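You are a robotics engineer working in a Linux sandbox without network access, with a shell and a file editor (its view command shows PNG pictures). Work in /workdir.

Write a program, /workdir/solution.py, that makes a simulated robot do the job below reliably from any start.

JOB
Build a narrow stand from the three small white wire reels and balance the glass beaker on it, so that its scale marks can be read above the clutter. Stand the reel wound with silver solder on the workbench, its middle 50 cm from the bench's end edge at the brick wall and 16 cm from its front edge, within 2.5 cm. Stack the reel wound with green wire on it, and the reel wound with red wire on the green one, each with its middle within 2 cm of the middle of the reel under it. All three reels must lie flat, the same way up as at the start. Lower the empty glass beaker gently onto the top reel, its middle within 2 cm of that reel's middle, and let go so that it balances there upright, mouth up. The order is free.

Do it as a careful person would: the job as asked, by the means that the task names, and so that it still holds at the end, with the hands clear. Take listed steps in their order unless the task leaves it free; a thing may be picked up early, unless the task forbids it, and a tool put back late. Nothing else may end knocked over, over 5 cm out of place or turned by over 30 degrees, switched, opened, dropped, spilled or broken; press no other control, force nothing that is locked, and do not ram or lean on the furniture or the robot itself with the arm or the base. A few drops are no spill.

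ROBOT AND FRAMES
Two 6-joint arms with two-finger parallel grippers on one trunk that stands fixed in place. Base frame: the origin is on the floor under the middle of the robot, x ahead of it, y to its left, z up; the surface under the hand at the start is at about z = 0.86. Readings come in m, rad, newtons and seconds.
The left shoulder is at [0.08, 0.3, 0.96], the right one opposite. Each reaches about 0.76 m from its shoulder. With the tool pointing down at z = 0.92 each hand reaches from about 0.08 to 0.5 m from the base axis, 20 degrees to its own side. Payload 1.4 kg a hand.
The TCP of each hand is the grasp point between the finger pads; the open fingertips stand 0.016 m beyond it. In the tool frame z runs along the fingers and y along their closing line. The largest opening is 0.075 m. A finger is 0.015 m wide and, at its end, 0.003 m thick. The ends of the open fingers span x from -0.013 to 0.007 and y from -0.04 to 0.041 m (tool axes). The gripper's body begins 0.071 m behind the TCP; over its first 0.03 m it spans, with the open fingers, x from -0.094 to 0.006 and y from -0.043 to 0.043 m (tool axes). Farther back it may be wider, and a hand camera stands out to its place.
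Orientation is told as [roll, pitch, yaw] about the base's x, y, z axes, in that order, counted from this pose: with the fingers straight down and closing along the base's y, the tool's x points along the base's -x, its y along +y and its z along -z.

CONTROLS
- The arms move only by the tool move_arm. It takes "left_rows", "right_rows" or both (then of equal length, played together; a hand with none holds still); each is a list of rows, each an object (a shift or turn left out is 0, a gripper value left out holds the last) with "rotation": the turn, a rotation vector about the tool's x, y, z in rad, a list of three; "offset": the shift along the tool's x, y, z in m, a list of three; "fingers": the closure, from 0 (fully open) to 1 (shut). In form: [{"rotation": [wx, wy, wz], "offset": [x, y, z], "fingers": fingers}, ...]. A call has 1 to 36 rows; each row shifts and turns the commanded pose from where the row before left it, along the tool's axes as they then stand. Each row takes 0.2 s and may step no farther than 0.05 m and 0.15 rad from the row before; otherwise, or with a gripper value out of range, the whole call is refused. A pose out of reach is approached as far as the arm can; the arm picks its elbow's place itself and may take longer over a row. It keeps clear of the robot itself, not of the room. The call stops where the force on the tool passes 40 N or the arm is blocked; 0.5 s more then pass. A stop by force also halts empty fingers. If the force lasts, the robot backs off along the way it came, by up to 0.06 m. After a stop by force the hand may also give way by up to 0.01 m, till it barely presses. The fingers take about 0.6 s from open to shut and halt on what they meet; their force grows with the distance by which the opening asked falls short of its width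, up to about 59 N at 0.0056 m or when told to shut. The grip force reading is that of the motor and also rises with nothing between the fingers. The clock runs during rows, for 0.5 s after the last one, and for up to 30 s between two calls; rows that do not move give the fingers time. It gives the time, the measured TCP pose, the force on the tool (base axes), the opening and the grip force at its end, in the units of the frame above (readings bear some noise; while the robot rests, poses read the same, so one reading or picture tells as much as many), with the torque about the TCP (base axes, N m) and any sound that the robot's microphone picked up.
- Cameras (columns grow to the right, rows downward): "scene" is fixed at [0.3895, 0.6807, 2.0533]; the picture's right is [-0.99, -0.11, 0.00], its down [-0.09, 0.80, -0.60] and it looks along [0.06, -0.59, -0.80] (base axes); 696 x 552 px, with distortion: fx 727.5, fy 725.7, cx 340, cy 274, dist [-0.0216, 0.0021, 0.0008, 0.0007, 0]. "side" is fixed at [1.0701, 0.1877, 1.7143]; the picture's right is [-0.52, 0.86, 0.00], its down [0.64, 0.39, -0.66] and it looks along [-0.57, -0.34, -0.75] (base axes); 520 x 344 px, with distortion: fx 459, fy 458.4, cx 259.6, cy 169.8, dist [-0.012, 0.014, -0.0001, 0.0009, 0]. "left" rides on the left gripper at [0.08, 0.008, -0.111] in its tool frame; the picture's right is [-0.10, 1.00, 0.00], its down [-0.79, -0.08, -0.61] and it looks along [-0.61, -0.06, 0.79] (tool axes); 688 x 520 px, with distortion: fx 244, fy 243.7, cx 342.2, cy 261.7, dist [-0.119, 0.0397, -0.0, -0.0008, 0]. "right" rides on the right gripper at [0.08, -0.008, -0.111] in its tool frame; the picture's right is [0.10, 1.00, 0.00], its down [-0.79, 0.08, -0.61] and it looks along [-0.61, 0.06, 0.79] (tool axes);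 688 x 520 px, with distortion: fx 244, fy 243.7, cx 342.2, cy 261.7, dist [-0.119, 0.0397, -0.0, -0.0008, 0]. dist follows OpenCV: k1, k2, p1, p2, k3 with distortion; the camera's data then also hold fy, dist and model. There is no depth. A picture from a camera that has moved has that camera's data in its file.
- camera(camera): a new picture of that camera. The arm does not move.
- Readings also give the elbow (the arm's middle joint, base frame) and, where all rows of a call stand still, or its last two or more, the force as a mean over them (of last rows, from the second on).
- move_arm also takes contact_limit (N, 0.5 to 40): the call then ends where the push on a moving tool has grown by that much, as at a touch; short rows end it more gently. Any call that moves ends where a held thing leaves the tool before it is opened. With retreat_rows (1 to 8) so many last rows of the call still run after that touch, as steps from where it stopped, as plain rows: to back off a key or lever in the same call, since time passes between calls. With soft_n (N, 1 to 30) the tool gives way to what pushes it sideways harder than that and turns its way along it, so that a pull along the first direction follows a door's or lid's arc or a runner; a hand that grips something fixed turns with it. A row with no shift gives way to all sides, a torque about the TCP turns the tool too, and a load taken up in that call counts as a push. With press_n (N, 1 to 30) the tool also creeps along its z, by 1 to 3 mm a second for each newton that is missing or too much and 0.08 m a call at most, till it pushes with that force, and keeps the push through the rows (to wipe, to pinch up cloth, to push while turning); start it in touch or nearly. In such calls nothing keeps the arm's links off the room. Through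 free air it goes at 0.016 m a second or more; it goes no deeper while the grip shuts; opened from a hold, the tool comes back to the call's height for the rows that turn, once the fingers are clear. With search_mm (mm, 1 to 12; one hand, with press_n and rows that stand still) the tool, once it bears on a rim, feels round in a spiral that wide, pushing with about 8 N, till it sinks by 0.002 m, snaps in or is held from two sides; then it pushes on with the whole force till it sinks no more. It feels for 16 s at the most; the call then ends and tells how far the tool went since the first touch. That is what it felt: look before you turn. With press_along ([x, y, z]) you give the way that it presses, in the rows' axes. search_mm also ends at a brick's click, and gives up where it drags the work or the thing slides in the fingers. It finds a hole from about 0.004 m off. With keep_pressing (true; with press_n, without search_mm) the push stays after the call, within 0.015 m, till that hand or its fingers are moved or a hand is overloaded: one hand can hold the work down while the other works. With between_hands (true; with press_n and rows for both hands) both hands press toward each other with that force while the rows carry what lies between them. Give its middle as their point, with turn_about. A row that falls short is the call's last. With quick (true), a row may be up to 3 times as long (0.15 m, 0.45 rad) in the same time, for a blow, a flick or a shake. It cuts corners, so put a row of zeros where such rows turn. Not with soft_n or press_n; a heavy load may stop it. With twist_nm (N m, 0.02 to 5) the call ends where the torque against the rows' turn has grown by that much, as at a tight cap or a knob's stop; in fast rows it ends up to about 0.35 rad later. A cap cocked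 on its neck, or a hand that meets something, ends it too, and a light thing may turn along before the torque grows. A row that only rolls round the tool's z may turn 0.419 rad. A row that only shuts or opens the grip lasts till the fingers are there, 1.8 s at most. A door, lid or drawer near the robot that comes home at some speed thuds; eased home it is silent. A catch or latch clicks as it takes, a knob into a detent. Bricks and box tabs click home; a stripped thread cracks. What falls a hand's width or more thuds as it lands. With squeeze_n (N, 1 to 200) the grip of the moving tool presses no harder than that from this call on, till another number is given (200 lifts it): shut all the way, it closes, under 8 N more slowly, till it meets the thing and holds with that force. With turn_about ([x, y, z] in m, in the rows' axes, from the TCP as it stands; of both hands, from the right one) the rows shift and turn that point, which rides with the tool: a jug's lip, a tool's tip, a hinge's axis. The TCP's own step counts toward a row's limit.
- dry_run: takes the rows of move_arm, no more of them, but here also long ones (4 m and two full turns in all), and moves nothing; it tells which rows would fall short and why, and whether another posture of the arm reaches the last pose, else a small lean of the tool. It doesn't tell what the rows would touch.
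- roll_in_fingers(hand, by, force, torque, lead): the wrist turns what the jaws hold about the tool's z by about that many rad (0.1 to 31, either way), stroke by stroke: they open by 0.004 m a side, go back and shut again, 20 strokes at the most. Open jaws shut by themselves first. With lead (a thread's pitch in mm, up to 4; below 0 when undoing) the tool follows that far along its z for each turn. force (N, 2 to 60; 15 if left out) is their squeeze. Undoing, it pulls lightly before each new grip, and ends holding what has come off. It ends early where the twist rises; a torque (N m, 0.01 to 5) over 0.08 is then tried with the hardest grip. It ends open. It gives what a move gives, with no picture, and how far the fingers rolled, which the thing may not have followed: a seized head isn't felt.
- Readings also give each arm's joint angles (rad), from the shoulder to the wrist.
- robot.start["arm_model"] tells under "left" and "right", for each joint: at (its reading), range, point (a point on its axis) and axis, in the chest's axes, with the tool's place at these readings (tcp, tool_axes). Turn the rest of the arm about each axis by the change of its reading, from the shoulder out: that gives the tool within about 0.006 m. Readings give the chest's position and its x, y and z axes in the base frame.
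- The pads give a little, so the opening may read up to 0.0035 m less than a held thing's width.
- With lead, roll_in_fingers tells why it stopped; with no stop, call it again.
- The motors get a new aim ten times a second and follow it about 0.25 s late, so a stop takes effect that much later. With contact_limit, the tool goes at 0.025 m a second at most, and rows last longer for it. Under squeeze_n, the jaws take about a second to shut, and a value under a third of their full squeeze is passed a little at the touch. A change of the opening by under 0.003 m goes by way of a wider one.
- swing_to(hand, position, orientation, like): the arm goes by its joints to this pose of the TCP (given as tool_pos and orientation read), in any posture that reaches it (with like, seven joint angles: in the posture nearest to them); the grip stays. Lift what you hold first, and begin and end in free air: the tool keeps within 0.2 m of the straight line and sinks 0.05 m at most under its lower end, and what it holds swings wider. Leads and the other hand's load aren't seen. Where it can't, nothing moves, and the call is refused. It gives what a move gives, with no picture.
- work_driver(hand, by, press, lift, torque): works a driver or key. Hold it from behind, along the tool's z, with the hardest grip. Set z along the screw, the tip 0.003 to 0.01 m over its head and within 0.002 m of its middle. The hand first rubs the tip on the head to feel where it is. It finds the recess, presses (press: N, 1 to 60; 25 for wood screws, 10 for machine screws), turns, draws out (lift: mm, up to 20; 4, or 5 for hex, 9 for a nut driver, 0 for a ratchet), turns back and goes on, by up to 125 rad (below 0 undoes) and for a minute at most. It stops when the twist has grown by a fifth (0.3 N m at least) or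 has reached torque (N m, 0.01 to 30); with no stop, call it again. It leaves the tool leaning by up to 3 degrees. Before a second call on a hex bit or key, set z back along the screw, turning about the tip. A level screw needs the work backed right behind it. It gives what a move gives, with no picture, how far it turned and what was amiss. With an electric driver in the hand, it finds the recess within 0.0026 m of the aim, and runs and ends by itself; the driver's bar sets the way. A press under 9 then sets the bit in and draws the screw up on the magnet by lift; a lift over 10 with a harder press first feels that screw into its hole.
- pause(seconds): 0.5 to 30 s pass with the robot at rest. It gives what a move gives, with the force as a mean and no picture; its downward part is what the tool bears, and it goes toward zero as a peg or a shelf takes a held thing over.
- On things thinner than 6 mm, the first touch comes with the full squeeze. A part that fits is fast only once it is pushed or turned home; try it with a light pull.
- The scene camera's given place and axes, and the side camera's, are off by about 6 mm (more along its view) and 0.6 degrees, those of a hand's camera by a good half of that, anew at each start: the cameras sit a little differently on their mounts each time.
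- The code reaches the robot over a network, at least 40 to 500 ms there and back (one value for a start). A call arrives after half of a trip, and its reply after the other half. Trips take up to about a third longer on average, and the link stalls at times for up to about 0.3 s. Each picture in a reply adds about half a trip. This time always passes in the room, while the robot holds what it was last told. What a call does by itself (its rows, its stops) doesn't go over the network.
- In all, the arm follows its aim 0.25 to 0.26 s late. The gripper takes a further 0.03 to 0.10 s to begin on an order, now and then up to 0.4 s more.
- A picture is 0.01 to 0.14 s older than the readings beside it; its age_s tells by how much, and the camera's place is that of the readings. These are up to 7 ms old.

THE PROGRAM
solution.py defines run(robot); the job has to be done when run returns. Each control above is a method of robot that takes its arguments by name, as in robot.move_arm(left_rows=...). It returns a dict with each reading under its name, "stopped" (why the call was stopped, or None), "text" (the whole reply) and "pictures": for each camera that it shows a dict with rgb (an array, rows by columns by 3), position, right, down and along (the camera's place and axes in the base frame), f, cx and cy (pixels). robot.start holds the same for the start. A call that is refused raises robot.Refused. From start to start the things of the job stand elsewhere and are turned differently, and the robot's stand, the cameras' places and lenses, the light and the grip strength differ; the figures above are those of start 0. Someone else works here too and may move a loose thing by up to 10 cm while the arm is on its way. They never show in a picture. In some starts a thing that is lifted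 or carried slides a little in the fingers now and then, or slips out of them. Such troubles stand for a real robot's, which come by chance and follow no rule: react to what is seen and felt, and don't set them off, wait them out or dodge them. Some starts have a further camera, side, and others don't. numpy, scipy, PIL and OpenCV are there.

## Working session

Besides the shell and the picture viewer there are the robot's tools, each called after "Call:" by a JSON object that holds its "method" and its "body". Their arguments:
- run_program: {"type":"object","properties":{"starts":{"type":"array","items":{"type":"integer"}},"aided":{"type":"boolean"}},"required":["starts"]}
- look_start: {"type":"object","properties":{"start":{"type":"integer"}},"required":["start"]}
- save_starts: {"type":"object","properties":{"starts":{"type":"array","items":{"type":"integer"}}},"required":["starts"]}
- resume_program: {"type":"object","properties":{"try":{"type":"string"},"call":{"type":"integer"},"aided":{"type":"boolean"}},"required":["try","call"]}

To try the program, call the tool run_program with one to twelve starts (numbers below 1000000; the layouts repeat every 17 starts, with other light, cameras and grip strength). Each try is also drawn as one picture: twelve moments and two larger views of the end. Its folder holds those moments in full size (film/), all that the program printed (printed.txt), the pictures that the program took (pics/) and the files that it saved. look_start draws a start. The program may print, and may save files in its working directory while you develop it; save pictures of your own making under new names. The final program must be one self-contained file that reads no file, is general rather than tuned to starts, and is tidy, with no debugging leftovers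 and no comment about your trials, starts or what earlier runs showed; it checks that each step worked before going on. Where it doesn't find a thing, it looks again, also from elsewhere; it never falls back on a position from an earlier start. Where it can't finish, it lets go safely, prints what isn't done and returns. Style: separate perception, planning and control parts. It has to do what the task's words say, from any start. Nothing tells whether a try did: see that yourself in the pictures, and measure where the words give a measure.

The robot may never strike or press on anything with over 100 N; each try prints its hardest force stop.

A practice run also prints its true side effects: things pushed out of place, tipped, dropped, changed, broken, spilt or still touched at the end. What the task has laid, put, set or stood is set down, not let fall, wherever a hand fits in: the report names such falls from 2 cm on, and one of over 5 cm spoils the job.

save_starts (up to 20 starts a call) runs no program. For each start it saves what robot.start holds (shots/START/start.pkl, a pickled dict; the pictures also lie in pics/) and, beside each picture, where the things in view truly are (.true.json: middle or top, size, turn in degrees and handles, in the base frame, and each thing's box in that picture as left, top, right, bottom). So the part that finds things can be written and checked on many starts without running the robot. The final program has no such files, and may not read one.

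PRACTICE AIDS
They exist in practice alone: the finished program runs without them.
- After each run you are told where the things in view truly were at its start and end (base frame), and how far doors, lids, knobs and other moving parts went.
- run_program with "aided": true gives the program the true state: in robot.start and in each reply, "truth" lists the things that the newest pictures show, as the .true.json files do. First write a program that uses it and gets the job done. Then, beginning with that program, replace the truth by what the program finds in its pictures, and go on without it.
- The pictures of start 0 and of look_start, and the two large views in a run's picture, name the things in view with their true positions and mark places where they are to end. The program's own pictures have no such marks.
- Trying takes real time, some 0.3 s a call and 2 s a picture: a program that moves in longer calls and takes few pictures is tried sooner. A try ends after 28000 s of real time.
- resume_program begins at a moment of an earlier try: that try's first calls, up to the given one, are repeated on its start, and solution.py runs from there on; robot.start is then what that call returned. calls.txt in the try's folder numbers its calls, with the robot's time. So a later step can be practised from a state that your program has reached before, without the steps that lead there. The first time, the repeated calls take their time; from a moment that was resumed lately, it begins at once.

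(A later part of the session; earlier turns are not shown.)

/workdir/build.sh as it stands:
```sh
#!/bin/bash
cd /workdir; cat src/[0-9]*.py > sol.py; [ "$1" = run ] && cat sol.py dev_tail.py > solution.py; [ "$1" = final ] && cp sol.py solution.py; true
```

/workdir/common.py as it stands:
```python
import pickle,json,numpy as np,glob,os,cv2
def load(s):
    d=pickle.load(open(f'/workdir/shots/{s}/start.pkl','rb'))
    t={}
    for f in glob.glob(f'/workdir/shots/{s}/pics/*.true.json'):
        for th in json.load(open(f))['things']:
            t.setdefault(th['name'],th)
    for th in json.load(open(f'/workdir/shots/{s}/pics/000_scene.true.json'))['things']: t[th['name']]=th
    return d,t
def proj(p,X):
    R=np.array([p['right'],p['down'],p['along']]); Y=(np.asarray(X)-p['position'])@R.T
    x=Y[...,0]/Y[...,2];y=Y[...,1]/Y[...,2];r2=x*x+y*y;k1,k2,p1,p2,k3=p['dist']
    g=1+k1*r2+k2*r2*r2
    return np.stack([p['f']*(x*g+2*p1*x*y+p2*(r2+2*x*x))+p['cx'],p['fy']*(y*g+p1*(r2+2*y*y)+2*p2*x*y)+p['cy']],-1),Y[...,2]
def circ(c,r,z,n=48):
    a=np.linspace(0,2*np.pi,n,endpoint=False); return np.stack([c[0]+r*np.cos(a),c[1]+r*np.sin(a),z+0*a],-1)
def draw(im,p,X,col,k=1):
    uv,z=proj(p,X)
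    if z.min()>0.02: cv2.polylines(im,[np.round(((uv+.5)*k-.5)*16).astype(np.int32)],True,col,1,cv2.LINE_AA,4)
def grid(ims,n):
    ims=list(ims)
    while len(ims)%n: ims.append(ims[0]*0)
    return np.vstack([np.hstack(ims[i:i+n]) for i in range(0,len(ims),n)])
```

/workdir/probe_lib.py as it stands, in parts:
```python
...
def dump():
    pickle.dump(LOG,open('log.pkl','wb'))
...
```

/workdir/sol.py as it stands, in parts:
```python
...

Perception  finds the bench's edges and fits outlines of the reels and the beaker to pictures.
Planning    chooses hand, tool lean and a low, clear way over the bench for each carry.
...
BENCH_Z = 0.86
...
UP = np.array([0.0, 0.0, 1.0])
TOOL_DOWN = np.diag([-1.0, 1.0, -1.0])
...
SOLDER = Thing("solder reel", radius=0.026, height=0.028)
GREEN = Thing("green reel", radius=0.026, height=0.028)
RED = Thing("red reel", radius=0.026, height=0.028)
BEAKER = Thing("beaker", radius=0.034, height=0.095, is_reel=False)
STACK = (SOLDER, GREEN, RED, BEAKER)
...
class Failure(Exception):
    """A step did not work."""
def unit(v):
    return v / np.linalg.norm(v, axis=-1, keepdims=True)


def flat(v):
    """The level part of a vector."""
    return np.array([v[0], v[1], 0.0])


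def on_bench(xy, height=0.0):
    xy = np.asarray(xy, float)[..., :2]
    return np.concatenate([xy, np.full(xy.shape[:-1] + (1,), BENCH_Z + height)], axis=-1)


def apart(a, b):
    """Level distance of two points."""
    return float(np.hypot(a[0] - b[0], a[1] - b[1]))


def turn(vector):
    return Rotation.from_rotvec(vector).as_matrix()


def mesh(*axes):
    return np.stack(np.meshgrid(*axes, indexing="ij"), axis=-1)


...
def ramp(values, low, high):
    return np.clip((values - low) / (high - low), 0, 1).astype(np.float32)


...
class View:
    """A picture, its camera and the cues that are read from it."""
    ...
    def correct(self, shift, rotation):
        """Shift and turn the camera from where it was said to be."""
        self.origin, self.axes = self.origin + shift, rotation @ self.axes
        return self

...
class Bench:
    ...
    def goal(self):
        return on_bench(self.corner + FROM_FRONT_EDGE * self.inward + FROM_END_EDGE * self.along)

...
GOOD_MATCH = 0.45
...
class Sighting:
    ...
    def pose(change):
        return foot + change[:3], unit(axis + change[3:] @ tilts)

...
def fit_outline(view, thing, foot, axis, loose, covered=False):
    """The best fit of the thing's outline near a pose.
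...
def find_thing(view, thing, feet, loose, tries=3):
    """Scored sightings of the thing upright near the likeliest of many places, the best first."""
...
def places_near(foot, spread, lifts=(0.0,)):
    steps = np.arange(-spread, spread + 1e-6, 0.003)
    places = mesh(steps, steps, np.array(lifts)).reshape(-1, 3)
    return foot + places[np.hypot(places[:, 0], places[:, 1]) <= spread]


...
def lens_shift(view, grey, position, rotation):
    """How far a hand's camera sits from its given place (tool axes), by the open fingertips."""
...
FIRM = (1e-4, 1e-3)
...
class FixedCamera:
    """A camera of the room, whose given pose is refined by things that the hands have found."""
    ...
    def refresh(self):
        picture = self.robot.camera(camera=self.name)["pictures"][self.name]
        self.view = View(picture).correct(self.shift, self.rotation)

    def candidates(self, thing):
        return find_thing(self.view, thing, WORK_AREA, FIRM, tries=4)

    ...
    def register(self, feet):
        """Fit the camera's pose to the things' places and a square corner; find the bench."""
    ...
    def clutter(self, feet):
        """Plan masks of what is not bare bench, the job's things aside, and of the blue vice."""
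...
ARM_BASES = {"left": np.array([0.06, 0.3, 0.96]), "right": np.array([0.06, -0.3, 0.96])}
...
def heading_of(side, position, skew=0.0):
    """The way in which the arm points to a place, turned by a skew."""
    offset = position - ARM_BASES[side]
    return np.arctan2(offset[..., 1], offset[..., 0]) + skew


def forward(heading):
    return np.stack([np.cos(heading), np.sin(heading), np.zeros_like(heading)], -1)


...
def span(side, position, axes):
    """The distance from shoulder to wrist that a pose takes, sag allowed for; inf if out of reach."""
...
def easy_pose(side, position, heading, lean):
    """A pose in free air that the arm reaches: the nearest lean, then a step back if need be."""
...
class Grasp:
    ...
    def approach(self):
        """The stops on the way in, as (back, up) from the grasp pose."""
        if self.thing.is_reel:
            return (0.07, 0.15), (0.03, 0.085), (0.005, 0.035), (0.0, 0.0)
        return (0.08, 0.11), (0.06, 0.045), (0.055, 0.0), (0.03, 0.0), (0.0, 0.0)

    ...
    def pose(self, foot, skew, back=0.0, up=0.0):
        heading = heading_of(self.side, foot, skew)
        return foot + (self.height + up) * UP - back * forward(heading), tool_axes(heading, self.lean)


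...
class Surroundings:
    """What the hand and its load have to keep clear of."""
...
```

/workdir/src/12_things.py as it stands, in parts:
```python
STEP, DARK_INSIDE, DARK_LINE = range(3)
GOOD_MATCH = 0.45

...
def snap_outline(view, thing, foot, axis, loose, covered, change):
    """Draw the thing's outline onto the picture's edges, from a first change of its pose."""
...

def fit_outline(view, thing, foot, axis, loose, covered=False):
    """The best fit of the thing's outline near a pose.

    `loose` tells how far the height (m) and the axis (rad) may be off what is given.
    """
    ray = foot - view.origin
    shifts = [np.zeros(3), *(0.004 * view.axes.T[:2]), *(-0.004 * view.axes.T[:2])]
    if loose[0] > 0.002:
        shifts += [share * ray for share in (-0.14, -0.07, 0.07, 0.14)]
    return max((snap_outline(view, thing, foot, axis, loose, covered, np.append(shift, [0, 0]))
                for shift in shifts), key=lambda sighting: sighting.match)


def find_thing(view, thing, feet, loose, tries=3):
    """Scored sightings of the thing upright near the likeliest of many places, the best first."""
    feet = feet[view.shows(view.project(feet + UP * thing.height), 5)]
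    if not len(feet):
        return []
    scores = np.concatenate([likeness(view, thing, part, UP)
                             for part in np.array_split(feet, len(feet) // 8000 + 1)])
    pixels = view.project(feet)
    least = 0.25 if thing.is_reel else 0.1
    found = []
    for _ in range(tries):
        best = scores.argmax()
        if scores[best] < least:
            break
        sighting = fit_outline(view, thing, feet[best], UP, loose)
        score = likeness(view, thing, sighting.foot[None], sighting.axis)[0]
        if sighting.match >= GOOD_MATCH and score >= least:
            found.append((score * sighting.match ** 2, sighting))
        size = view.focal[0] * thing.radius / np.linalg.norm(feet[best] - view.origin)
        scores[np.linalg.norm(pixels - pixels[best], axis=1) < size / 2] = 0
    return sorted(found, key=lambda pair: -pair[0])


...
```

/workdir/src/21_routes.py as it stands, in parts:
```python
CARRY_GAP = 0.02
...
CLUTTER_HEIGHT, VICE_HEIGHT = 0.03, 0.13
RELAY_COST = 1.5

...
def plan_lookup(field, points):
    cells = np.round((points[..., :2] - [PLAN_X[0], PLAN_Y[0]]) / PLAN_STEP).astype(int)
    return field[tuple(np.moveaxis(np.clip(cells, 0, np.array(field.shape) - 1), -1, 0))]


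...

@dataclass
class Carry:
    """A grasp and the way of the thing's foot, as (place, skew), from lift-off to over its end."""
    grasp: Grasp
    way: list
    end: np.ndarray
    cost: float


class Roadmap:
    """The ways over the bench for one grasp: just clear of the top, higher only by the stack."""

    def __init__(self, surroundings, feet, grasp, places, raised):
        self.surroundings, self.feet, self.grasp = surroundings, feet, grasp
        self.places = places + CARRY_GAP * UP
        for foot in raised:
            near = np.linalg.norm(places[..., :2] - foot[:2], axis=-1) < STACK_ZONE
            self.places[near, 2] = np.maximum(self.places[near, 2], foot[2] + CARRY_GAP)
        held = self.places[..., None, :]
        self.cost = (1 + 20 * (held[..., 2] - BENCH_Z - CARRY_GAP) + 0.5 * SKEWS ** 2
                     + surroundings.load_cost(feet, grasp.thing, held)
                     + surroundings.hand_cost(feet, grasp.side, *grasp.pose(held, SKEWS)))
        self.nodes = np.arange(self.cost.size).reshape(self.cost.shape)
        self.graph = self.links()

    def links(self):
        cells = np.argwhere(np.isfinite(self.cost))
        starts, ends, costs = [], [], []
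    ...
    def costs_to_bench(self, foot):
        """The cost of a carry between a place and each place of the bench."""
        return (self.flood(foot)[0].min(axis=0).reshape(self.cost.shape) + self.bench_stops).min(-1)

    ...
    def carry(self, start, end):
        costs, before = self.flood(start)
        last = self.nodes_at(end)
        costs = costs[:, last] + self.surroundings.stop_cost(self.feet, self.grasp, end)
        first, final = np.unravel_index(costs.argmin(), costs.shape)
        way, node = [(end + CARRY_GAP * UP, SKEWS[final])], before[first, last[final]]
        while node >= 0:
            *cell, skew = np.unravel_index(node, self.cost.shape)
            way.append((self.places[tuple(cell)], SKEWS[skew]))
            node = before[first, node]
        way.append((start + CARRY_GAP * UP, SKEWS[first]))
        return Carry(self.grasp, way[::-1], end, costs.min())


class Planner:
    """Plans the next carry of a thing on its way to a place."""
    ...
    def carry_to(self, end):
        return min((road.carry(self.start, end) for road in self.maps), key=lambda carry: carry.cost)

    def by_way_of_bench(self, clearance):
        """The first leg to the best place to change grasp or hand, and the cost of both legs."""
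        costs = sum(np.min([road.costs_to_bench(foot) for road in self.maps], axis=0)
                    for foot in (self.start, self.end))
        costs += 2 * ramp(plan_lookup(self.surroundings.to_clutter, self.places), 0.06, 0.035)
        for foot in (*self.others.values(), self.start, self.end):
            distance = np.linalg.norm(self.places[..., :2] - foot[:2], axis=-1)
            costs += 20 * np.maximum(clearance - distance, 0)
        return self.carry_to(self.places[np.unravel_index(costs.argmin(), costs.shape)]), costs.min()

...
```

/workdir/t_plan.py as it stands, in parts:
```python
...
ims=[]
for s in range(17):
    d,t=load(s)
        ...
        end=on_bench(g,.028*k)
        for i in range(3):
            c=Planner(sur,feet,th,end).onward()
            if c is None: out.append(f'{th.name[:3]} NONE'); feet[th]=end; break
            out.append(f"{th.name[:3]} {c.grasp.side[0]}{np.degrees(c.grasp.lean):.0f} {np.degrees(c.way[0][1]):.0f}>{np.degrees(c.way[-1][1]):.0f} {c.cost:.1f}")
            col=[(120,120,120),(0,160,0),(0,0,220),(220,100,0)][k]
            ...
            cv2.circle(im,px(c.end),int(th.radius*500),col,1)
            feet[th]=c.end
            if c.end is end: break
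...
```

View /workdir/pics/plan.png

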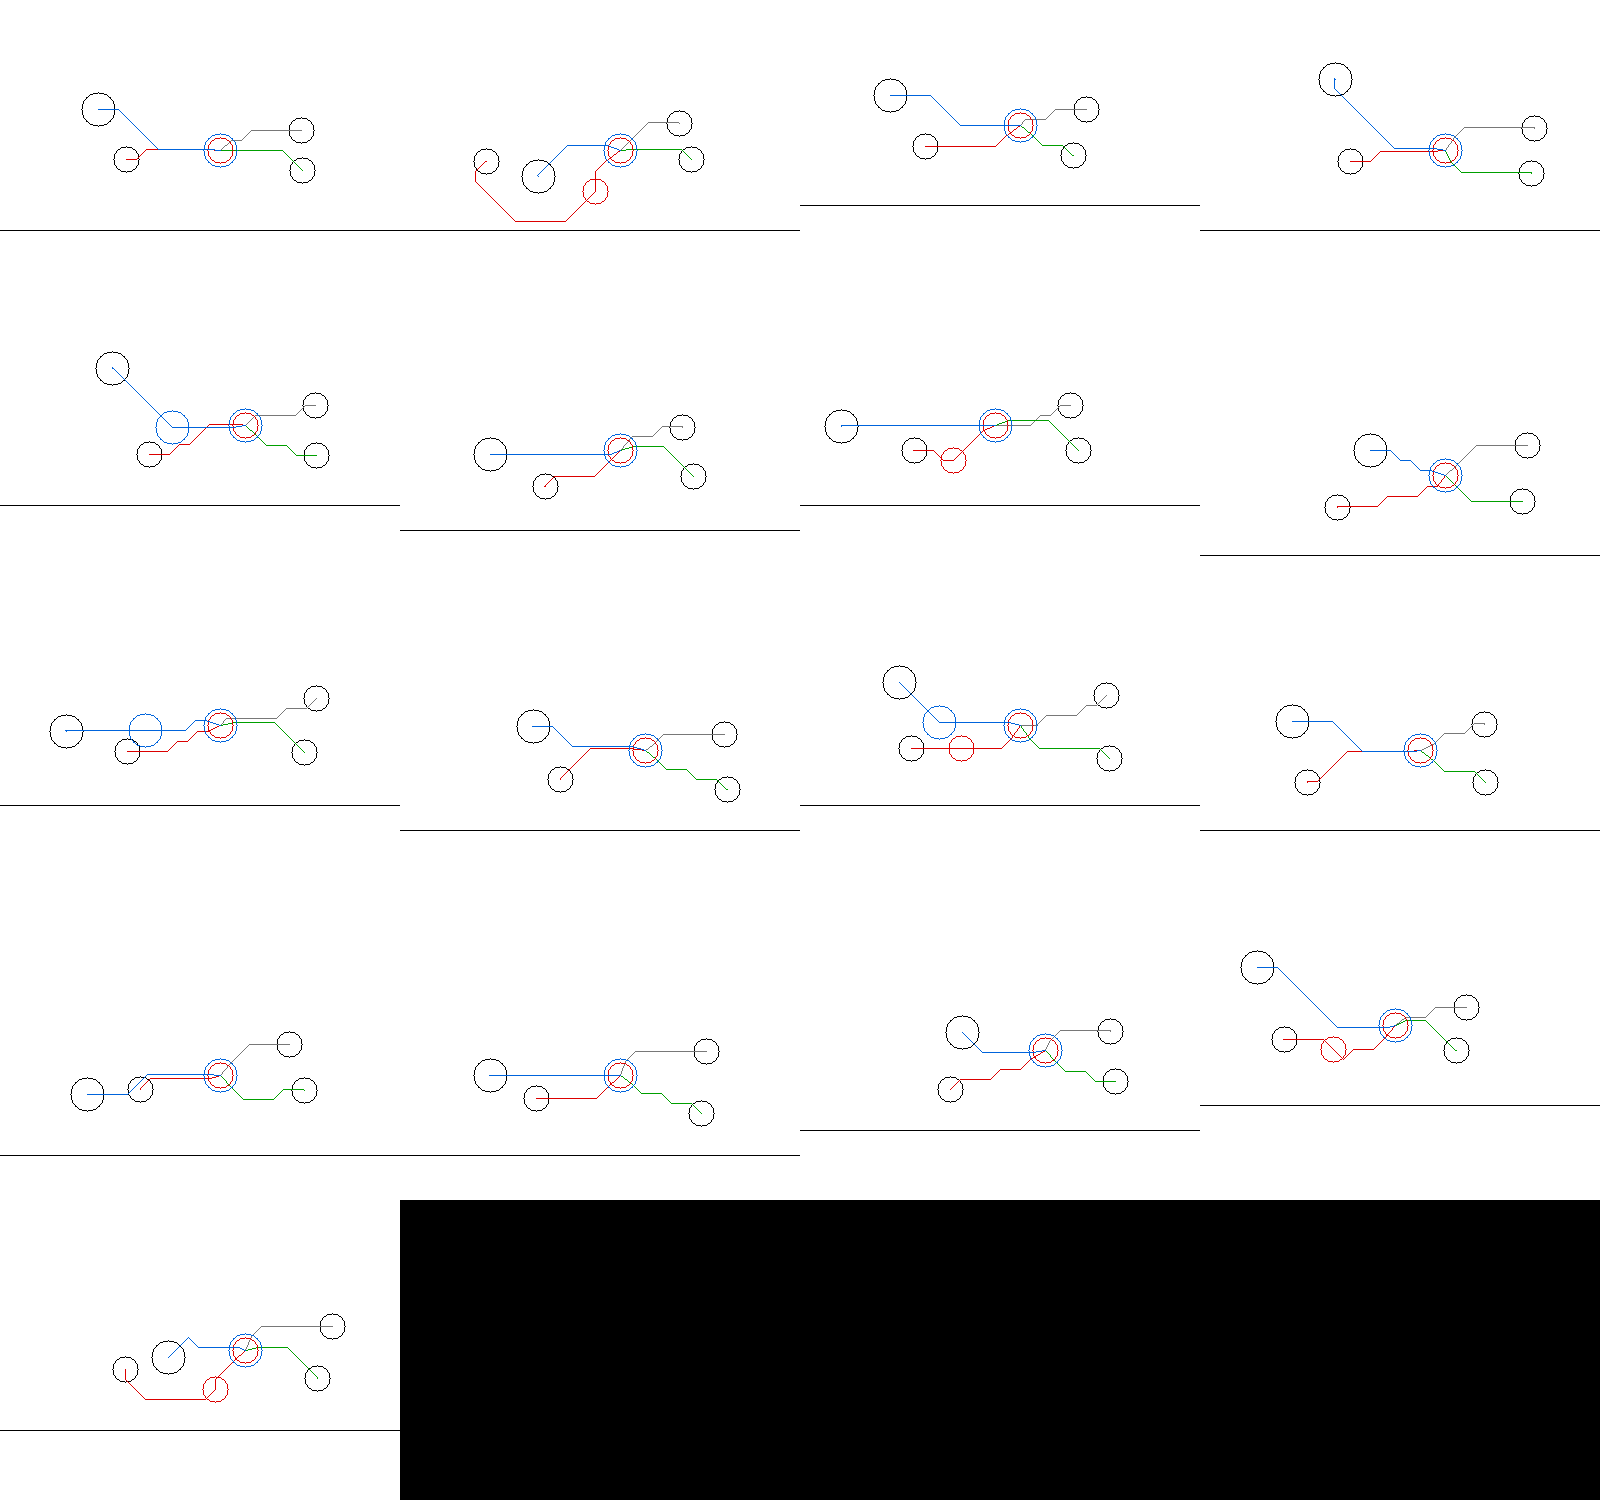

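```bash
cd /workdir && python3 - <<'E'
s=open('src/21_routes.py').read()
a=s.index('@dataclass\nclass Carry'); b=s.index('class Roadmap')
s=s[:a]+'''@dataclass
class Carry:
    """A grasp and the way of the thing's foot, as (place, skew), between two resting places."""
    grasp: Grasp
    start: np.ndarray
    way: list
    end: np.ndarray
    cost: float


def legs_of(way):
    """The way cut into short legs that are either level or plumb."""
    legs = [[way[0]], []]
    for (here, skew), (there, next_skew) in zip(way, way[1:]):
        rise = there[2] - here[2]
        if rise > 0.003:
            legs += [[(here + rise * UP, skew)], [(there, next_skew)]]
        elif rise < -0.003:
            legs += [[(there - rise * UP, next_skew)], [(there, next_skew)], []]
        elif len(legs[-1]) < 4:
            legs[-1].append((there, next_skew))
        else:
            legs.append([(there, next_skew)])
    return [leg for leg in legs if leg]


'''+s[b:]
s=s.replace("return Carry(self.grasp, way[::-1], end, costs.min())","return Carry(self.grasp, start, way[::-1], end, costs.min())")
a=s.index('    def by_way_of_bench')
s=s[:a]+'''    def by_way_of_bench(self, avoided=()):
        """The first leg to the best place to change grasp or hand, and the cost of both legs."""
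        costs = sum(np.min([road.costs_to_bench(foot) for road in self.maps], axis=0)
                    for foot in (self.start, self.end))
        costs += 2 * ramp(plan_lookup(self.surroundings.to_clutter, self.places), 0.06, 0.035)
        nearest = np.min([np.linalg.norm(self.places[..., :2] - foot[:2], axis=-1)
                          for foot in (self.start, self.end, *self.others.values(), *avoided)], axis=0)
        costs += 40 * np.maximum(ROOM - nearest, 0)
        return self.carry_to(self.places[np.unravel_index(costs.argmin(), costs.shape)]), costs.min()

    def onward(self):
        """The whole way if one grasp does well, else the first of two legs; and the full cost."""
        carry = self.carry_to(self.end)
        if carry.cost > EXTRA_CARRY:
            leg, both = self.by_way_of_bench()
            if both + EXTRA_CARRY < carry.cost:
                return leg, both + EXTRA_CARRY
        return carry, carry.cost


def plan_carry(surroundings, feet, thing, end, movable):
    """The next carry toward getting a thing to a place; it may first take another out of the way."""
    carry, cost = Planner(surroundings, feet, thing, end).onward()
    for blocker in movable:
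        if cost > 2 * EXTRA_CARRY:
            lane = np.linspace(feet[thing], end, 12)
            leg, _ = Planner(surroundings, feet, blocker, feet[blocker]).by_way_of_bench(lane)
            _, after = Planner(surroundings, {**feet, blocker: leg.end}, thing, end).onward()
            if leg.cost + EXTRA_CARRY + after < cost:
                carry, cost = leg, leg.cost + EXTRA_CARRY + after
    if not np.isfinite(cost):
        raise Failure(f"no hand can bring the {thing.name} to its place")
    return carry


'''
s=s.replace("RELAY_COST = 1.5","ROOM = 0.12\nEXTRA_CARRY = 1.5")
open('src/21_routes.py','w').write(s)
t=open('t_plan.py').read()
t=t.replace("c=Planner(sur,feet,th,end).onward()","c=plan_carry(sur,feet,th,end,STACK[k+1:])").replace("range(3):","range(4):").replace("th.name[:3]} {c.grasp","c.grasp.thing.name[:3]} {c.grasp").replace("feet[th]=c.end","feet[c.grasp.thing]=c.end").replace("for s in range(17)","for s in eval(sys.argv[1])").replace('{c.cost:.1f}")','{c.cost:.1f}"+("" if c.end is end else str(c.end[:2].round(2))))')
open('t_plan.py','w').write(t)
E
cat > src/30_arm.py <<'E'
# --------------------------------------------------------------------------------------------
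# Control
# --------------------------------------------------------------------------------------------

MOST_ROWS = 36
FREE_STEP, CAREFUL_STEP, TURN_STEP = 0.04, 0.02, 0.1
MOST_LEAD, MOST_LEAD_TURN = np.array([0.02, 0.02, 0.055]), 0.09
CRUISE_HEIGHT = 0.18


def turn_vector(rotation):
    return Rotation.from_matrix(rotation).as_rotvec()


class Arm:
    """A soft arm, steered so that its readings, not just its commands, get to a pose."""

    def __init__(self, robot, side):
        self.robot, self.side = robot, side
        self.position = self.axes = self.opening = None
        self.read(robot.start)
        self.aim, self.aim_axes = self.position, self.axes

    def read(self, reply):
        self.position = np.array(reply[f"{self.side}_tool_pos"])
        attitude = Rotation.from_euler("xyz", reply[f"{self.side}_orientation"])
        self.axes = attitude.as_matrix() @ TOOL_DOWN
        self.opening = reply[f"{self.side}_gripper_width"]

    def play(self, rows, **options):
        rows = rows + [{"offset": [0.0, 0.0, 0.0]}]
        for first in range(0, len(rows), MOST_ROWS):
            options[f"{self.side}_rows"] = rows[first:first + MOST_ROWS]
            reply = self.robot.move_arm(**options)
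            self.read(reply)
            if reply["stopped"]:
                self.aim, self.aim_axes = self.position, self.axes
                raise Failure(f"the {self.side} arm was stopped ({reply['stopped']})")

    def rows_to(self, aim, aim_axes, step):
        """Rows that take the commanded pose straight to a new one."""
        shift, rotation = aim - self.aim, turn_vector(self.aim_axes.T @ aim_axes)
        count = int(max(np.linalg.norm(shift) / step, np.linalg.norm(rotation) / TURN_STEP)) + 1
        rows = [{"offset": (shift / count @ self.aim_axes @ turn(rotation * k / count)).tolist(),
                 "rotation": (rotation / count).tolist()} for k in range(count)]
        self.aim, self.aim_axes = aim, aim_axes
        return rows

    def follow(self, poses, step=CAREFUL_STEP):
        """Go through poses, the command keeping the lead that it has on the readings."""
        lead = np.clip(self.aim - self.position, -MOST_LEAD, MOST_LEAD)
        lead_turn = np.clip(turn_vector(self.aim_axes @ self.axes.T), -MOST_LEAD_TURN, MOST_LEAD_TURN)
        self.play([row for position, axes in poses
                   for row in self.rows_to(position + lead, turn(lead_turn) @ axes, step)])

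    def settle(self, poses, within, step=CAREFUL_STEP):
        """Go through poses and make up for friction till the last is reached."""
        self.follow(poses, step)
        for _ in range(5):
            if np.linalg.norm(poses[-1][0] - self.position) < within:
                return
            self.follow(poses[-1:])
        if np.linalg.norm(poses[-1][0] - self.position) > within + 0.01:
            raise Failure(f"the {self.side} hand did not get where it was sent")

    def travel(self, position, heading, lean):
        """Take the empty hand up, across over everything, and down to a pose in free air."""
        cruise = max(BENCH_Z + CRUISE_HEIGHT, position[2])
        if self.position[2] < cruise - 0.03:
            now = np.arctan2(-self.axes[0, 1], self.axes[1, 1]), np.arccos(-self.axes[2, 2].clip(-1, 1))
            self.settle([easy_pose(self.side, flat(self.position) + z * UP, *now)
                         for z in np.linspace(self.position[2], cruise, 4)[1:]], 0.02, FREE_STEP)
        above = easy_pose(self.side, flat(position) + cruise * UP, heading, lean)
        self.settle([above, easy_pose(self.side, position, heading, lean)], 0.015, FREE_STEP)

    def park(self):
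        place = on_bench(ARM_BASES[self.side] + [0.24, 0, 0], CRUISE_HEIGHT + 0.01)
        if np.linalg.norm(place - self.position) > 0.03:
            self.travel(place, 0.0, np.radians(35))

    def touch_down(self, farthest):
        """Sink in small steps till the readings stop following, then take the push off again."""
        start, axes, first_aim = self.position, self.axes, self.aim[2]
        heights = [start[2]]
        while start[2] - heights[-1] < farthest:
            self.follow([(flat(start) + (heights[-1] - 0.003) * UP, axes)])
            heights.append(self.position[2])
            slack_taken_up = start[2] - heights[-1] > 0.003 or first_aim - self.aim[2] > 0.03
            if slack_taken_up and len(heights) > 2 and heights[-3] - heights[-1] < 0.002:
                self.play(self.rows_to(self.aim + 0.008 * UP, self.aim_axes, CAREFUL_STEP))
                return
        raise Failure(f"the {self.side} hand found nothing to set its load on")


E
cat > src/31_hand.py <<'E'
STANDING, HELD = (0.02, 0.06), (0.01, 0.06)
LIFTS = (-0.024, -0.012, 0.0, 0.012, 0.024)
LOOK_LEAN = np.radians(42)
SQUEEZE = 35


class Hand(Arm):
    """An arm that sees: it learns how its camera sits and how far its tool is truly tilted."""

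    def __init__(self, robot, side):
        super().__init__(robot, side)
        view = View(robot.start["pictures"][side])
        self.mount, self.mount_axes = (view.origin - self.position) @ self.axes, self.axes.T @ view.axes
        self.brightest = np.zeros_like(view.grey)
        self.lens_shifts = []
        self.twist = np.eye(3)
        self.learn_lens(view)

    @property
    def true_axes(self):
        return self.axes @ self.twist

    def learn_lens(self, view):
        if self.opening > 0.074 and len(self.lens_shifts) < 3:
            self.brightest = np.maximum(self.brightest, view.grey)
            shift = lens_shift(view, self.brightest, self.position, self.axes)
            self.lens_shifts += [] if shift is None else [shift]

    def look(self):
        view = View(self.robot.camera(camera=self.side)["pictures"][self.side])
        self.axes = view.axes @ self.mount_axes.T
        self.position = view.origin - self.axes @ self.mount
        self.learn_lens(view)
        lens = self.mount + (np.median(self.lens_shifts, axis=0) if self.lens_shifts else 0)
        view.origin, view.axes = self.position + self.true_axes @ lens, self.true_axes @ self.mount_axes
        return view

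    def level_by(self, view, sighting):
        """Take a standing thing's axis for the true vertical; return its foot, so corrected."""
        righting = turn(np.cross(sighting.axis, UP))
        self.twist = self.axes.T @ righting @ self.true_axes
        view.correct((righting - np.eye(3)) @ (view.origin - self.position), righting)
        return self.position + righting @ (sighting.foot - self.position)

    def unrolled(self, position, axes):
        """The pose to ask for so that the fingers truly close along a level line."""
        ahead = unit(np.cross(axes[:, 1], UP))
        return position, turn(-(axes @ turn_vector(self.twist) @ ahead) * ahead) @ axes

    def find(self, view, thing, foot, spread):
        """The foot of a thing that stands near a place, or None."""
        found = find_thing(view, thing, places_near(foot, spread, LIFTS), STANDING)
        return self.level_by(view, found[0][1]) if found else None

    def track(self, view, thing, foot):
        """The foot of a thing that should not have moved since the last look."""
        sighting = fit_outline(view, thing, foot, UP, STANDING)
        seen = (self.level_by(view, sighting) if sighting.match >= GOOD_MATCH
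                else self.find(view, thing, foot, 0.02))
        if seen is None or np.linalg.norm(seen - foot) > 0.015:
            raise Failure(f"the {thing.name} is no longer where it was")
        return seen

    def look_over(self, foot, skew=0.0):
        """A view of a place from above and behind."""
        heading = heading_of(self.side, foot, skew)
        self.travel(on_bench(foot, CRUISE_HEIGHT - 0.01) - 0.08 * forward(heading), heading, LOOK_LEAN)
        return self.look()

    def open(self):
        self.play([{"fingers": 0.0}])

    def shut(self):
        self.play([{"fingers": 1.0}], squeeze_n=SQUEEZE)


class Transfer:
    """One carry, from the first look at the thing till the open hand is clear of it."""

    def __init__(self, hand, carry, support=None):
        self.hand, self.carry, self.support = hand, carry, support
        self.grasp, self.thing = carry.grasp, carry.grasp.thing
        self.skew = carry.way[0][1]
        self.floor = 0.0
        self.held_foot = self.held_axis = None
        self.trail = []

    def run(self):
        try:
            self.close_in()
            self.take()
            self.convey(self.carry.way)
            self.line_up()
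            self.hand.touch_down(CARRY_GAP + 0.015)
        except Failure:
            self.put_back()
            raise
        finally:
            self.withdraw()

    def holding(self):
        return -0.007 < self.hand.opening - 2 * self.thing.radius < 0.005

    def close_in(self):
        """Bring the open fingers round the thing, looking at it anew at each stop."""
        hand, start = self.hand, self.carry.start
        foot = hand.find(hand.look_over(start, self.skew), self.thing, start, 0.04)
        if foot is None or apart(foot, start) > 0.025:
            raise Failure(f"the {self.thing.name} is not where it was")
        for number, stop in enumerate(self.grasp.approach[1:]):
            slack = np.array([0.003, 0.003 if self.thing.is_reel else 0.0015, 0.003])
            slack = slack + (0.01 if number == 0 else [0.003, 0, 0.003] if any(stop) else 0)
            for _ in range(4):
                hand.settle([self.stop_pose(foot, stop)], slack.max())
                foot = hand.track(hand.look(), self.thing, foot)
                position, axes = self.stop_pose(foot, stop)
                miss = np.abs([np.cross(axes[:, 1], UP), axes[:, 1], UP] @ (position - hand.position))
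                if np.all(miss < slack):
                    break
            if np.any(miss > 2 * slack):
                raise Failure(f"the fingers did not line up with the {self.thing.name}")
        self.floor = foot[2] - start[2]
        self.note_load(foot, UP)

    def stop_pose(self, foot, stop):
        position, axes = self.grasp.pose(foot, self.skew, *stop)
        if stop in self.grasp.approach[:2]:
            heading = heading_of(self.hand.side, foot, self.skew)
            position, axes = easy_pose(self.hand.side, position, heading, self.grasp.lean)
        return self.hand.unrolled(position, axes)

    def note_load(self, foot, axis):
        self.held_foot = (foot - self.hand.position) @ self.hand.true_axes
        self.held_axis = axis @ self.hand.true_axes

    def load(self):
        """The foot and the axis of the thing in the fingers."""
        axes = self.hand.true_axes
        return self.hand.position + axes @ self.held_foot, axes @ self.held_axis

    def check_load(self, view):
        """See how the thing sits in the fingers now."""
        if not self.holding():
            raise Failure(f"the {self.thing.name} is not in the fingers")
        sighting = fit_outline(view, self.thing, *self.load(), HELD)
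        if sighting.match < GOOD_MATCH * 0.7:
            raise Failure(f"the {self.thing.name} has shifted in the fingers")
        self.note_load(sighting.foot, sighting.axis)

    def take(self):
        self.hand.shut()
        self.check_load(self.hand.look())

    def convey(self, way, watchful=True):
        for leg in legs_of(way):
            poses = []
            for place, skew in leg:
                _, axes = self.hand.unrolled(*self.grasp.pose(place, skew))
                poses.append((place + self.floor * UP - axes @ self.hand.twist @ self.held_foot, axes))
            self.trail += leg
            self.skew = leg[-1][1]
            self.hand.settle(poses, 0.006)
            if watchful:
                self.check_load(self.hand.look())

    def line_up(self):
        """Hold the thing upright and centred just over its support, seeing both in one picture."""
        if self.support is None:
            return
        hand = self.hand
        below = self.carry.end + (self.floor - self.support.height) * UP
        view = hand.look()
        below = hand.find_under(view, self.support, below)
        for _ in range(6):
            self.check_load(view)
            foot, axis = self.load()
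            target = below + (self.support.height + 0.012) * UP
            if apart(foot, target) < 0.003 and abs(foot[2] - target[2]) < 0.006:
                return
            axes = turn(np.cross(axis, UP)) @ hand.axes
            if not np.isfinite(span(hand.side, hand.position, axes)):
                axes = hand.axes
            hand.settle([(target - axes @ hand.twist @ self.held_foot, axes)], 0.003)
            view = hand.look()
            below = hand.find_under(view, self.support, below)
        if apart(self.load()[0], below) > 0.008:
            raise Failure(f"the {self.thing.name} did not line up with the {self.support.name}")

    def put_back(self):
        """Return a thing that is still held along the way that it came."""
        if self.trail and self.holding():
            self.convey(self.trail[::-1], watchful=False)
            self.hand.touch_down(CARRY_GAP + 0.03)

    def withdraw(self):
        """Open the fingers and leave by the way in."""
        hand = self.hand
        if self.held_foot is None:
            return
        hand.open()
        foot = hand.position - self.grasp.height * UP
        hand.settle([(self.stop_pose(foot, stop)[0], hand.axes)
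                     for stop in self.grasp.approach[-2:1:-1]], 0.012)
        hand.follow([self.stop_pose(foot, self.grasp.approach[1])])


E
./build.sh; export OMP_NUM_THREADS=1 OPENBLAS_NUM_THREADS=1; python3 t_plan.py "[1,16,14,10]"
```

```text
1 sol r40 0>0 0.2 | gre r40 0>0 1.0 | bea l58 0>15 0.2[0.66 0.06] | red l40 0>0 0.1[0.53 0.05] | red r46 0>0 1.0 | bea l63 0>0 0.8 10.5s
16 sol r33 0>0 0.2 | gre r40 0>0 1.0 | bea r63 0>0 0.2[0.66 0.  ] | red r46 0>0 1.1 | bea r63 0>0 0.9 7.3s
14 sol r33 0>0 0.2 | gre r40 0>0 1.0 | red r46 0>0 1.3 | bea r52 0>0 0.7 2.5s
10 sol r46 -30>0 0.6 | gre r40 0>0 1.0 | red l40 0>0 0.2[ 0.53 -0.  ] | red r46 0>0 1.1 | bea l58 0>0 0.2[0.59 0.04] | bea r58 0>0 0.7 7.0s
```

```bash
cd /workdir && python3 - <<'E'
s=open('src/12_things.py').read()
a=s.index('def fit_outline'); b=s.index('def find_thing')
s=s[:a]+'''def fit_outline(view, thing, foot, axis, loose, covered=False, spread=0.0):
    """The best fit of the thing's outline near a pose, or up to `spread` to either side of it.

    `loose` tells how far the height (m) and the axis (rad) may be off what is given.
    """
    ray = foot - view.origin
    shifts = [np.zeros(3), *(0.004 * view.axes.T[:2]), *(-0.004 * view.axes.T[:2])]
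    if loose[0] > 0.002:
        shifts += [share * ray for share in (-0.14, -0.07, 0.07, 0.14)]
    if spread:
        shifts += [aside * unit(np.cross(UP, ray)) + lift * UP + share * ray
                   for aside in np.arange(-spread, spread + 1e-6, 0.006)
                   for lift in (-0.007, 0, 0.007) for share in (-0.05, 0.05)]
    return max((snap_outline(view, thing, foot, axis, loose, covered, np.append(shift, [0, 0]))
                for shift in shifts), key=lambda sighting: sighting.match)


'''+s[b:]
open('src/12_things.py','w').write(s)
s=open('src/31_hand.py').read()
s=s.replace('''    def look_over(''','''    def find_under(self, view, reel, foot):
        """The foot of a reel whose top may be hidden."""
        sighting = fit_outline(view, reel, foot, UP, STANDING, covered=True)
        if sighting.match < SURE_MATCH:
            sighting = fit_outline(view, reel, foot, UP, STANDING, covered=True, spread=0.024)
        if sighting.match < GOOD_MATCH or abs(sighting.foot[2] - foot[2]) > 0.016:
            raise Failure(f"the {reel.name} is not where it was put")
        return self.level_by(view, sighting)

    def look_over(''')
open('src/31_hand.py','w').write(s)
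s=open('src/12_things.py').read()
s=s.replace("GOOD_MATCH = 0.45","GOOD_MATCH, SURE_MATCH = 0.45, 0.7")
open('src/12_things.py','w').write(s)
E
cat > src/40_job.py <<'E'
# --------------------------------------------------------------------------------------------
# Job
# --------------------------------------------------------------------------------------------

SEARCH_PLACES = on_bench(mesh(np.array([0.46, 0.62]), np.arange(-0.4, 0.36, 0.15))).reshape(-1, 3)
MOST_CARRIES = 18
BASE_TOLERANCE, STACK_TOLERANCE = 0.012, 0.012


class Job:
    def __init__(self, robot):
        self.hands = {side: Hand(robot, side) for side in ARM_BASES}
        self.cameras = [FixedCamera(robot, name) for name in ("scene", "side")
                        if name in robot.start["pictures"]]
        self.feet, self.stack = {}, []
        self.goal = self.surroundings = None

    def do(self):
        self.survey()
        for _ in range(MOST_CARRIES):
            if len(self.stack) == len(STACK):
                return
            self.carry_next()
        raise Failure("too many carries went wrong")

    def park(self):
        for hand in self.hands.values():
            hand.park()

    def overview(self):
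        self.park()
        for camera in self.cameras:
            camera.refresh()

    def use(self, side):
        """A hand, with the other one out of its way."""
        for hand in self.hands.values():
            if hand.side != side:
                hand.park()
        return self.hands[side]

    def look_for(self, thing, place, spread):
        hand = self.use("left" if place[1] > 0 else "right")
        foot = hand.find(hand.look_over(place), thing, place, spread)
        if foot is not None and apart(foot, place) > 0.04:
            foot = hand.find(hand.look_over(foot), thing, on_bench(foot), 0.04)
        return None if foot is None else on_bench(foot)

    def locate(self, thing):
        hints = sorted((pair for camera in self.cameras for pair in camera.candidates(thing)),
                       key=lambda pair: -pair[0])
        tried = []
        for place in [sighting.foot for _, sighting in hints[:3]] + list(SEARCH_PLACES):
            if all(apart(place, other) > 0.05 for other in tried):
                tried.append(place)
                foot = self.look_for(thing, place, 0.12)
                if foot is not None:
                    self.feet[thing] = foot
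                    return
        raise Failure(f"the {thing.name} was not found")

    def survey(self):
        self.overview()
        for thing in STACK:
            self.locate(thing)
        self.overview()
        for camera in self.cameras:
            camera.register(self.feet)
        benches = [camera.bench for camera in self.cameras if camera.bench]
        if not benches:
            raise Failure("the bench's edges were not found")
        self.goal = np.mean([bench.goal for bench in benches
                             if apart(bench.goal, benches[0].goal) < 0.03], axis=0)
        taken, vice = zip(*(camera.clutter(self.feet) for camera in self.cameras))
        self.surroundings = Surroundings(benches[0], np.all(taken, axis=0), np.any(vice, axis=0))

    def carry_next(self):
        level = len(self.stack)
        thing, support = STACK[level], self.stack[-1] if level else None
        end = self.feet[support] + support.height * UP if support else self.goal
        carry = plan_carry(self.surroundings, self.feet, thing, end, STACK[level + 1:])
        final = carry.end is end
        try:
            Transfer(self.use(carry.grasp.side), carry, support if final else None).run()
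            self.feet[carry.grasp.thing] = carry.end
            if final:
                self.stack.append(thing)
        except Failure as failure:
            print(f"Trying again: {failure}.")
            self.overview()
            self.locate(carry.grasp.thing)


def run(robot):
    job = Job(robot)
    try:
        job.do()
    except Failure as failure:
        print(f"Not done: {failure}.")
    job.park()
E
cat > dev_tail.py <<'E'


# ---- development only: logging against truth ----
import time as _time, pickle as _pickle, traceback as _tb
_N={SOLDER:'solder reel',GREEN:'green wire reel',RED:'red wire reel',BEAKER:'lab beaker'}
_S={'n':0,'t':0,'truth':{},'fits':[],'depth':0}
_f=None
def _log(*a):
    print(f"[{_S['n']} {_S['t']:.0f}]",*a,file=_f,flush=True)
def _mm(v): return np.round(np.asarray(v)*1000,1).tolist()
def _deg(v): return np.round(np.degrees(v),1).tolist()
class _Robot:
    def __init__(s,r): s.r=r; s.start=r.start; s.Refused=r.Refused; s.note(r.start)
    def note(s,r):
        _S['t']=r.get('time',_S['t'])
        for t in r.get('truth') or []:
            if 'centre' in t: _S['truth'][t['name']]=t
    def camera(s,**k):
        r=s.r.camera(**k); _S['n']+=1; s.note(r); _S['cam']=k['camera']; _S['pic']=_S['n']; return r
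    def move_arm(s,**k):
        r=s.r.move_arm(**k); _S['n']+=1; s.note(r); _S['last']=r
        if r['stopped'] or 'sound' in r['text'].lower() or 'heard' in r['text'].lower(): _log('REPLY',r['stopped'],[l for l in r['text'].splitlines() if not l.startswith(('left_','right_','chest','time'))])
        return r
def _true(th):
    t=_S['truth'].get(_N[th])
    return None if t is None else (np.array([*t['centre'][:2],t['foot_top_z'][0]]),t['tilt'])
def _wrap(owner,name,after=None,before=None):
    f=getattr(owner,name) if owner else globals()[name]
    def g(*a,**k):
        if before: before(*a,**k)
        r=f(*a,**k)
        if after: after(r,*a,**k)
        return r
    if owner: setattr(owner,name,g)
    else: globals()[name]=g
def _fit(r,view,th,foot,axis,loose,covered=False,spread=0):
    if loose is FIRM: return
    t=_true(th)
    _S['fits'].append((_S['pic'],_S['cam'],view.origin,view.axes,th.name,foot,axis,loose,covered,r.foot,r.axis,r.match,t))
    _log('   fit',th.name[:3],'m%.2f'%r.match,'d',_mm(r.foot-foot),'ax',_deg(r.axis[:2]),*(('err',_mm(r.foot-t[0]),'z',_mm(t[0][2]-BENCH_Z),'tilt',t[1]) if t else ()),'wide'*bool(spread))
def _play(r,s,rows,**k):
    _log('  mv',s.side[0],len(rows),_mm(s.position),'lead',_mm(s.aim-s.position),_deg(turn_vector(s.aim_axes@s.axes.T)),'F',_S['last'][s.side+'_contact_force'],'w',_mm(s.opening))
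def _plan(c,*a):
    _log('PLAN',c.grasp.thing.name,c.grasp.side,_deg(c.grasp.lean),_deg([c.way[0][1],c.way[-1][1]]),_mm(c.start),_mm(c.end),'%.2f'%c.cost)
_wrap(None,'fit_outline',_fit); _wrap(Arm,'play',_play); _wrap(None,'plan_carry',_plan)
_wrap(None,'lens_shift',lambda r,*a:_log('   lens',None if r is None else _mm(r)))
_wrap(Hand,'level_by',lambda r,s,*a:_log('   twist',s.side[0],_deg(turn_vector(s.twist)),'foot',_mm(r)))
for _c in (Transfer,Job,Arm):
    for _n in ('close_in','take','convey','line_up','put_back','withdraw','touch_down','overview','locate','inspect_stack','check_base'):
        if _n in vars(_c): _wrap(_c,_n,before=lambda s,*a,_n=_n,**k:_log('>'+_n,*[x.name for x in a if isinstance(x,Thing)]))
def _goal():
    for t in _S['start'].get('truth') or []:
        if t['name']=='workbench right end': return np.array(t.get('top',t.get('centre')))[:2]+[-.03,.17]
_wrap(Job,'survey',lambda r,s:_log('GOAL',_mm(s.goal),[_mm(c.bench.goal[:2]) for c in s.cameras if c.bench],'true',_goal()))
_run=run
_DROP_SIDE=False
def run(robot):
    global _f,print
    import builtins
    _f=open('log.txt','w'); _S['start']=robot.start; t0=_time.process_time()
    def print(*a,**k):
        builtins.print(*a,**k)
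        if 'file' not in k: _log('PRINT',*a)
    r=_Robot(robot)
    if _DROP_SIDE: r.start=dict(r.start,pictures={k:v for k,v in r.start['pictures'].items() if k!='side'})
    try: _run(r)
    except Exception: _log(_tb.format_exc()); builtins.print(_tb.format_exc()[-600:])
    builtins.print('calls',_S['n'],'time',_S['t'],'cpu %.0f'%(_time.process_time()-t0))
    _pickle.dump(_S['fits'],open('fits.pkl','wb'))
E
./build.sh run; python3 -c "import solution"
```

```text
(no output)
```

Call:
{"method": "run_program", "body": {"starts": [7], "aided": true}}

```text
start 7: the program ran to its end; ended at 44 s after 24 calls; force stops 0; side effects: none; picture: runs/007_start7/film.png
truly, at the start (base frame, m): solder reel middle [0.558, -0.314, 0.874], turned 177.0 degrees; workbench right end top [0.53, -0.32, 0.86], turned -90.0 degrees; green wire reel middle [0.446, -0.304, 0.874], turned 42.0 degrees; red wire reel middle [0.436, 0.065, 0.874], turned 111.0 degrees; lab beaker middle [0.548, -0.001, 0.907], turned -35.0 degrees; vice screw bar middle [0.22, -0.52, 0.906], turned to 0.0 degrees (shut 0.0, open 200.0); vice jaw middle [0.295, -0.52, 0.93], slid to 0.0 (shut 0.0, open 0.08); control cable middle [0.667, 0.323, 0.863]; hook down button middle [0.642, 0.42, 0.903], slid to -0.0 (shut 0.0, open 0.003); hook up button middle [0.642, 0.45, 0.903], slid to -0.0 (shut 0.0, open 0.003); speed dial middle [0.677, 0.425, 0.907], turned to -0.0 degrees (shut -60.0, open 60.0); connector box middle [0.702, 0.241, 0.88], turned -85.0 degrees; crane controller middle [0.658, 0.472, 0.88], turned -90.0 degrees; swing right button middle [0.642, 0.494, 0.903], slid to -0.0 (shut 0.0, open 0.003); driver board middle [0.722, 0.269, 0.87], turned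 -90.0 degrees; solder coil middle [0.723, 0.245, 0.917], turned -118.0 degrees
truly, at the end (base frame, m): solder reel middle [0.558, -0.314, 0.874], turned 177.0 degrees; workbench right end top [0.53, -0.32, 0.86], turned -90.0 degrees; green wire reel middle [0.446, -0.304, 0.874], turned 42.0 degrees; red wire reel middle [0.436, 0.065, 0.874], turned 111.0 degrees; lab beaker middle [0.548, -0.001, 0.907], turned -35.0 degrees; vice jaw middle [0.295, -0.52, 0.93], slid to 0.0 (shut 0.0, open 0.08); vice screw bar middle [0.22, -0.52, 0.906], turned to 0.0 degrees (shut 0.0, open 200.0); parts scale tare button middle [0.629, -0.415, 0.879], slid to -0.0 (shut 0.0, open 0.002); hook down button middle [0.642, 0.42, 0.903], slid to -0.0 (shut 0.0, open 0.003); hook up button middle [0.642, 0.45, 0.903], slid to -0.0 (shut 0.0, open 0.003); control cable middle [0.667, 0.323, 0.863]; swing right button middle [0.642, 0.494, 0.903], slid to -0.0 (shut 0.0, open 0.003); cell tester middle [0.665, -0.195, 0.871], turned -90.0 degrees; speed dial middle [0.677, 0.425, 0.907], turned to -0.0 degrees (shut -60.0, open 60.0); test button middle [0.685, -0.222, 0.884], slid to -0.0 (shut 0.0, open 0.003); crane controller middle [0.658, 0.472, 0.88], turned -90.0 degrees
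truly, parts that move: vice screw bar turns from 0 (shut) to 200 (open) degrees: 0 at the start, 0 to 0 on the way, 0 at the end; vice jaw slides from 0 (shut) to 80 (open) mm: 0 at the start, 0 to 0 on the way, 0 at the end; hook down button slides from 0 (shut) to 3 (open) mm: -0 at the start, -0 to -0 on the way, -0 at the end; hook up button slides from 0 (shut) to 3 (open) mm: -0 at the start, -0 to -0 on the way, -0 at the end; speed dial turns from -60 (shut) to 60 (open) degrees: -0 at the start, -0 to -0 on the way, -0 at the end; swing right button slides from 0 (shut) to 3 (open) mm: -0 at the start, -0 to -0 on the way, -0 at the end; swing left button slides from 0 (shut) to 3 (open) mm: -0 at the start, -0 to -0 on the way, -0 at the end; parts scale tare button slides from 0 (shut) to 2 (open) mm: -0 at the start, -0 to -0 on the way, -0 at the end
Not done: no hand can bring the solder reel to its place.
calls 24 time 43.9 cpu 26
```

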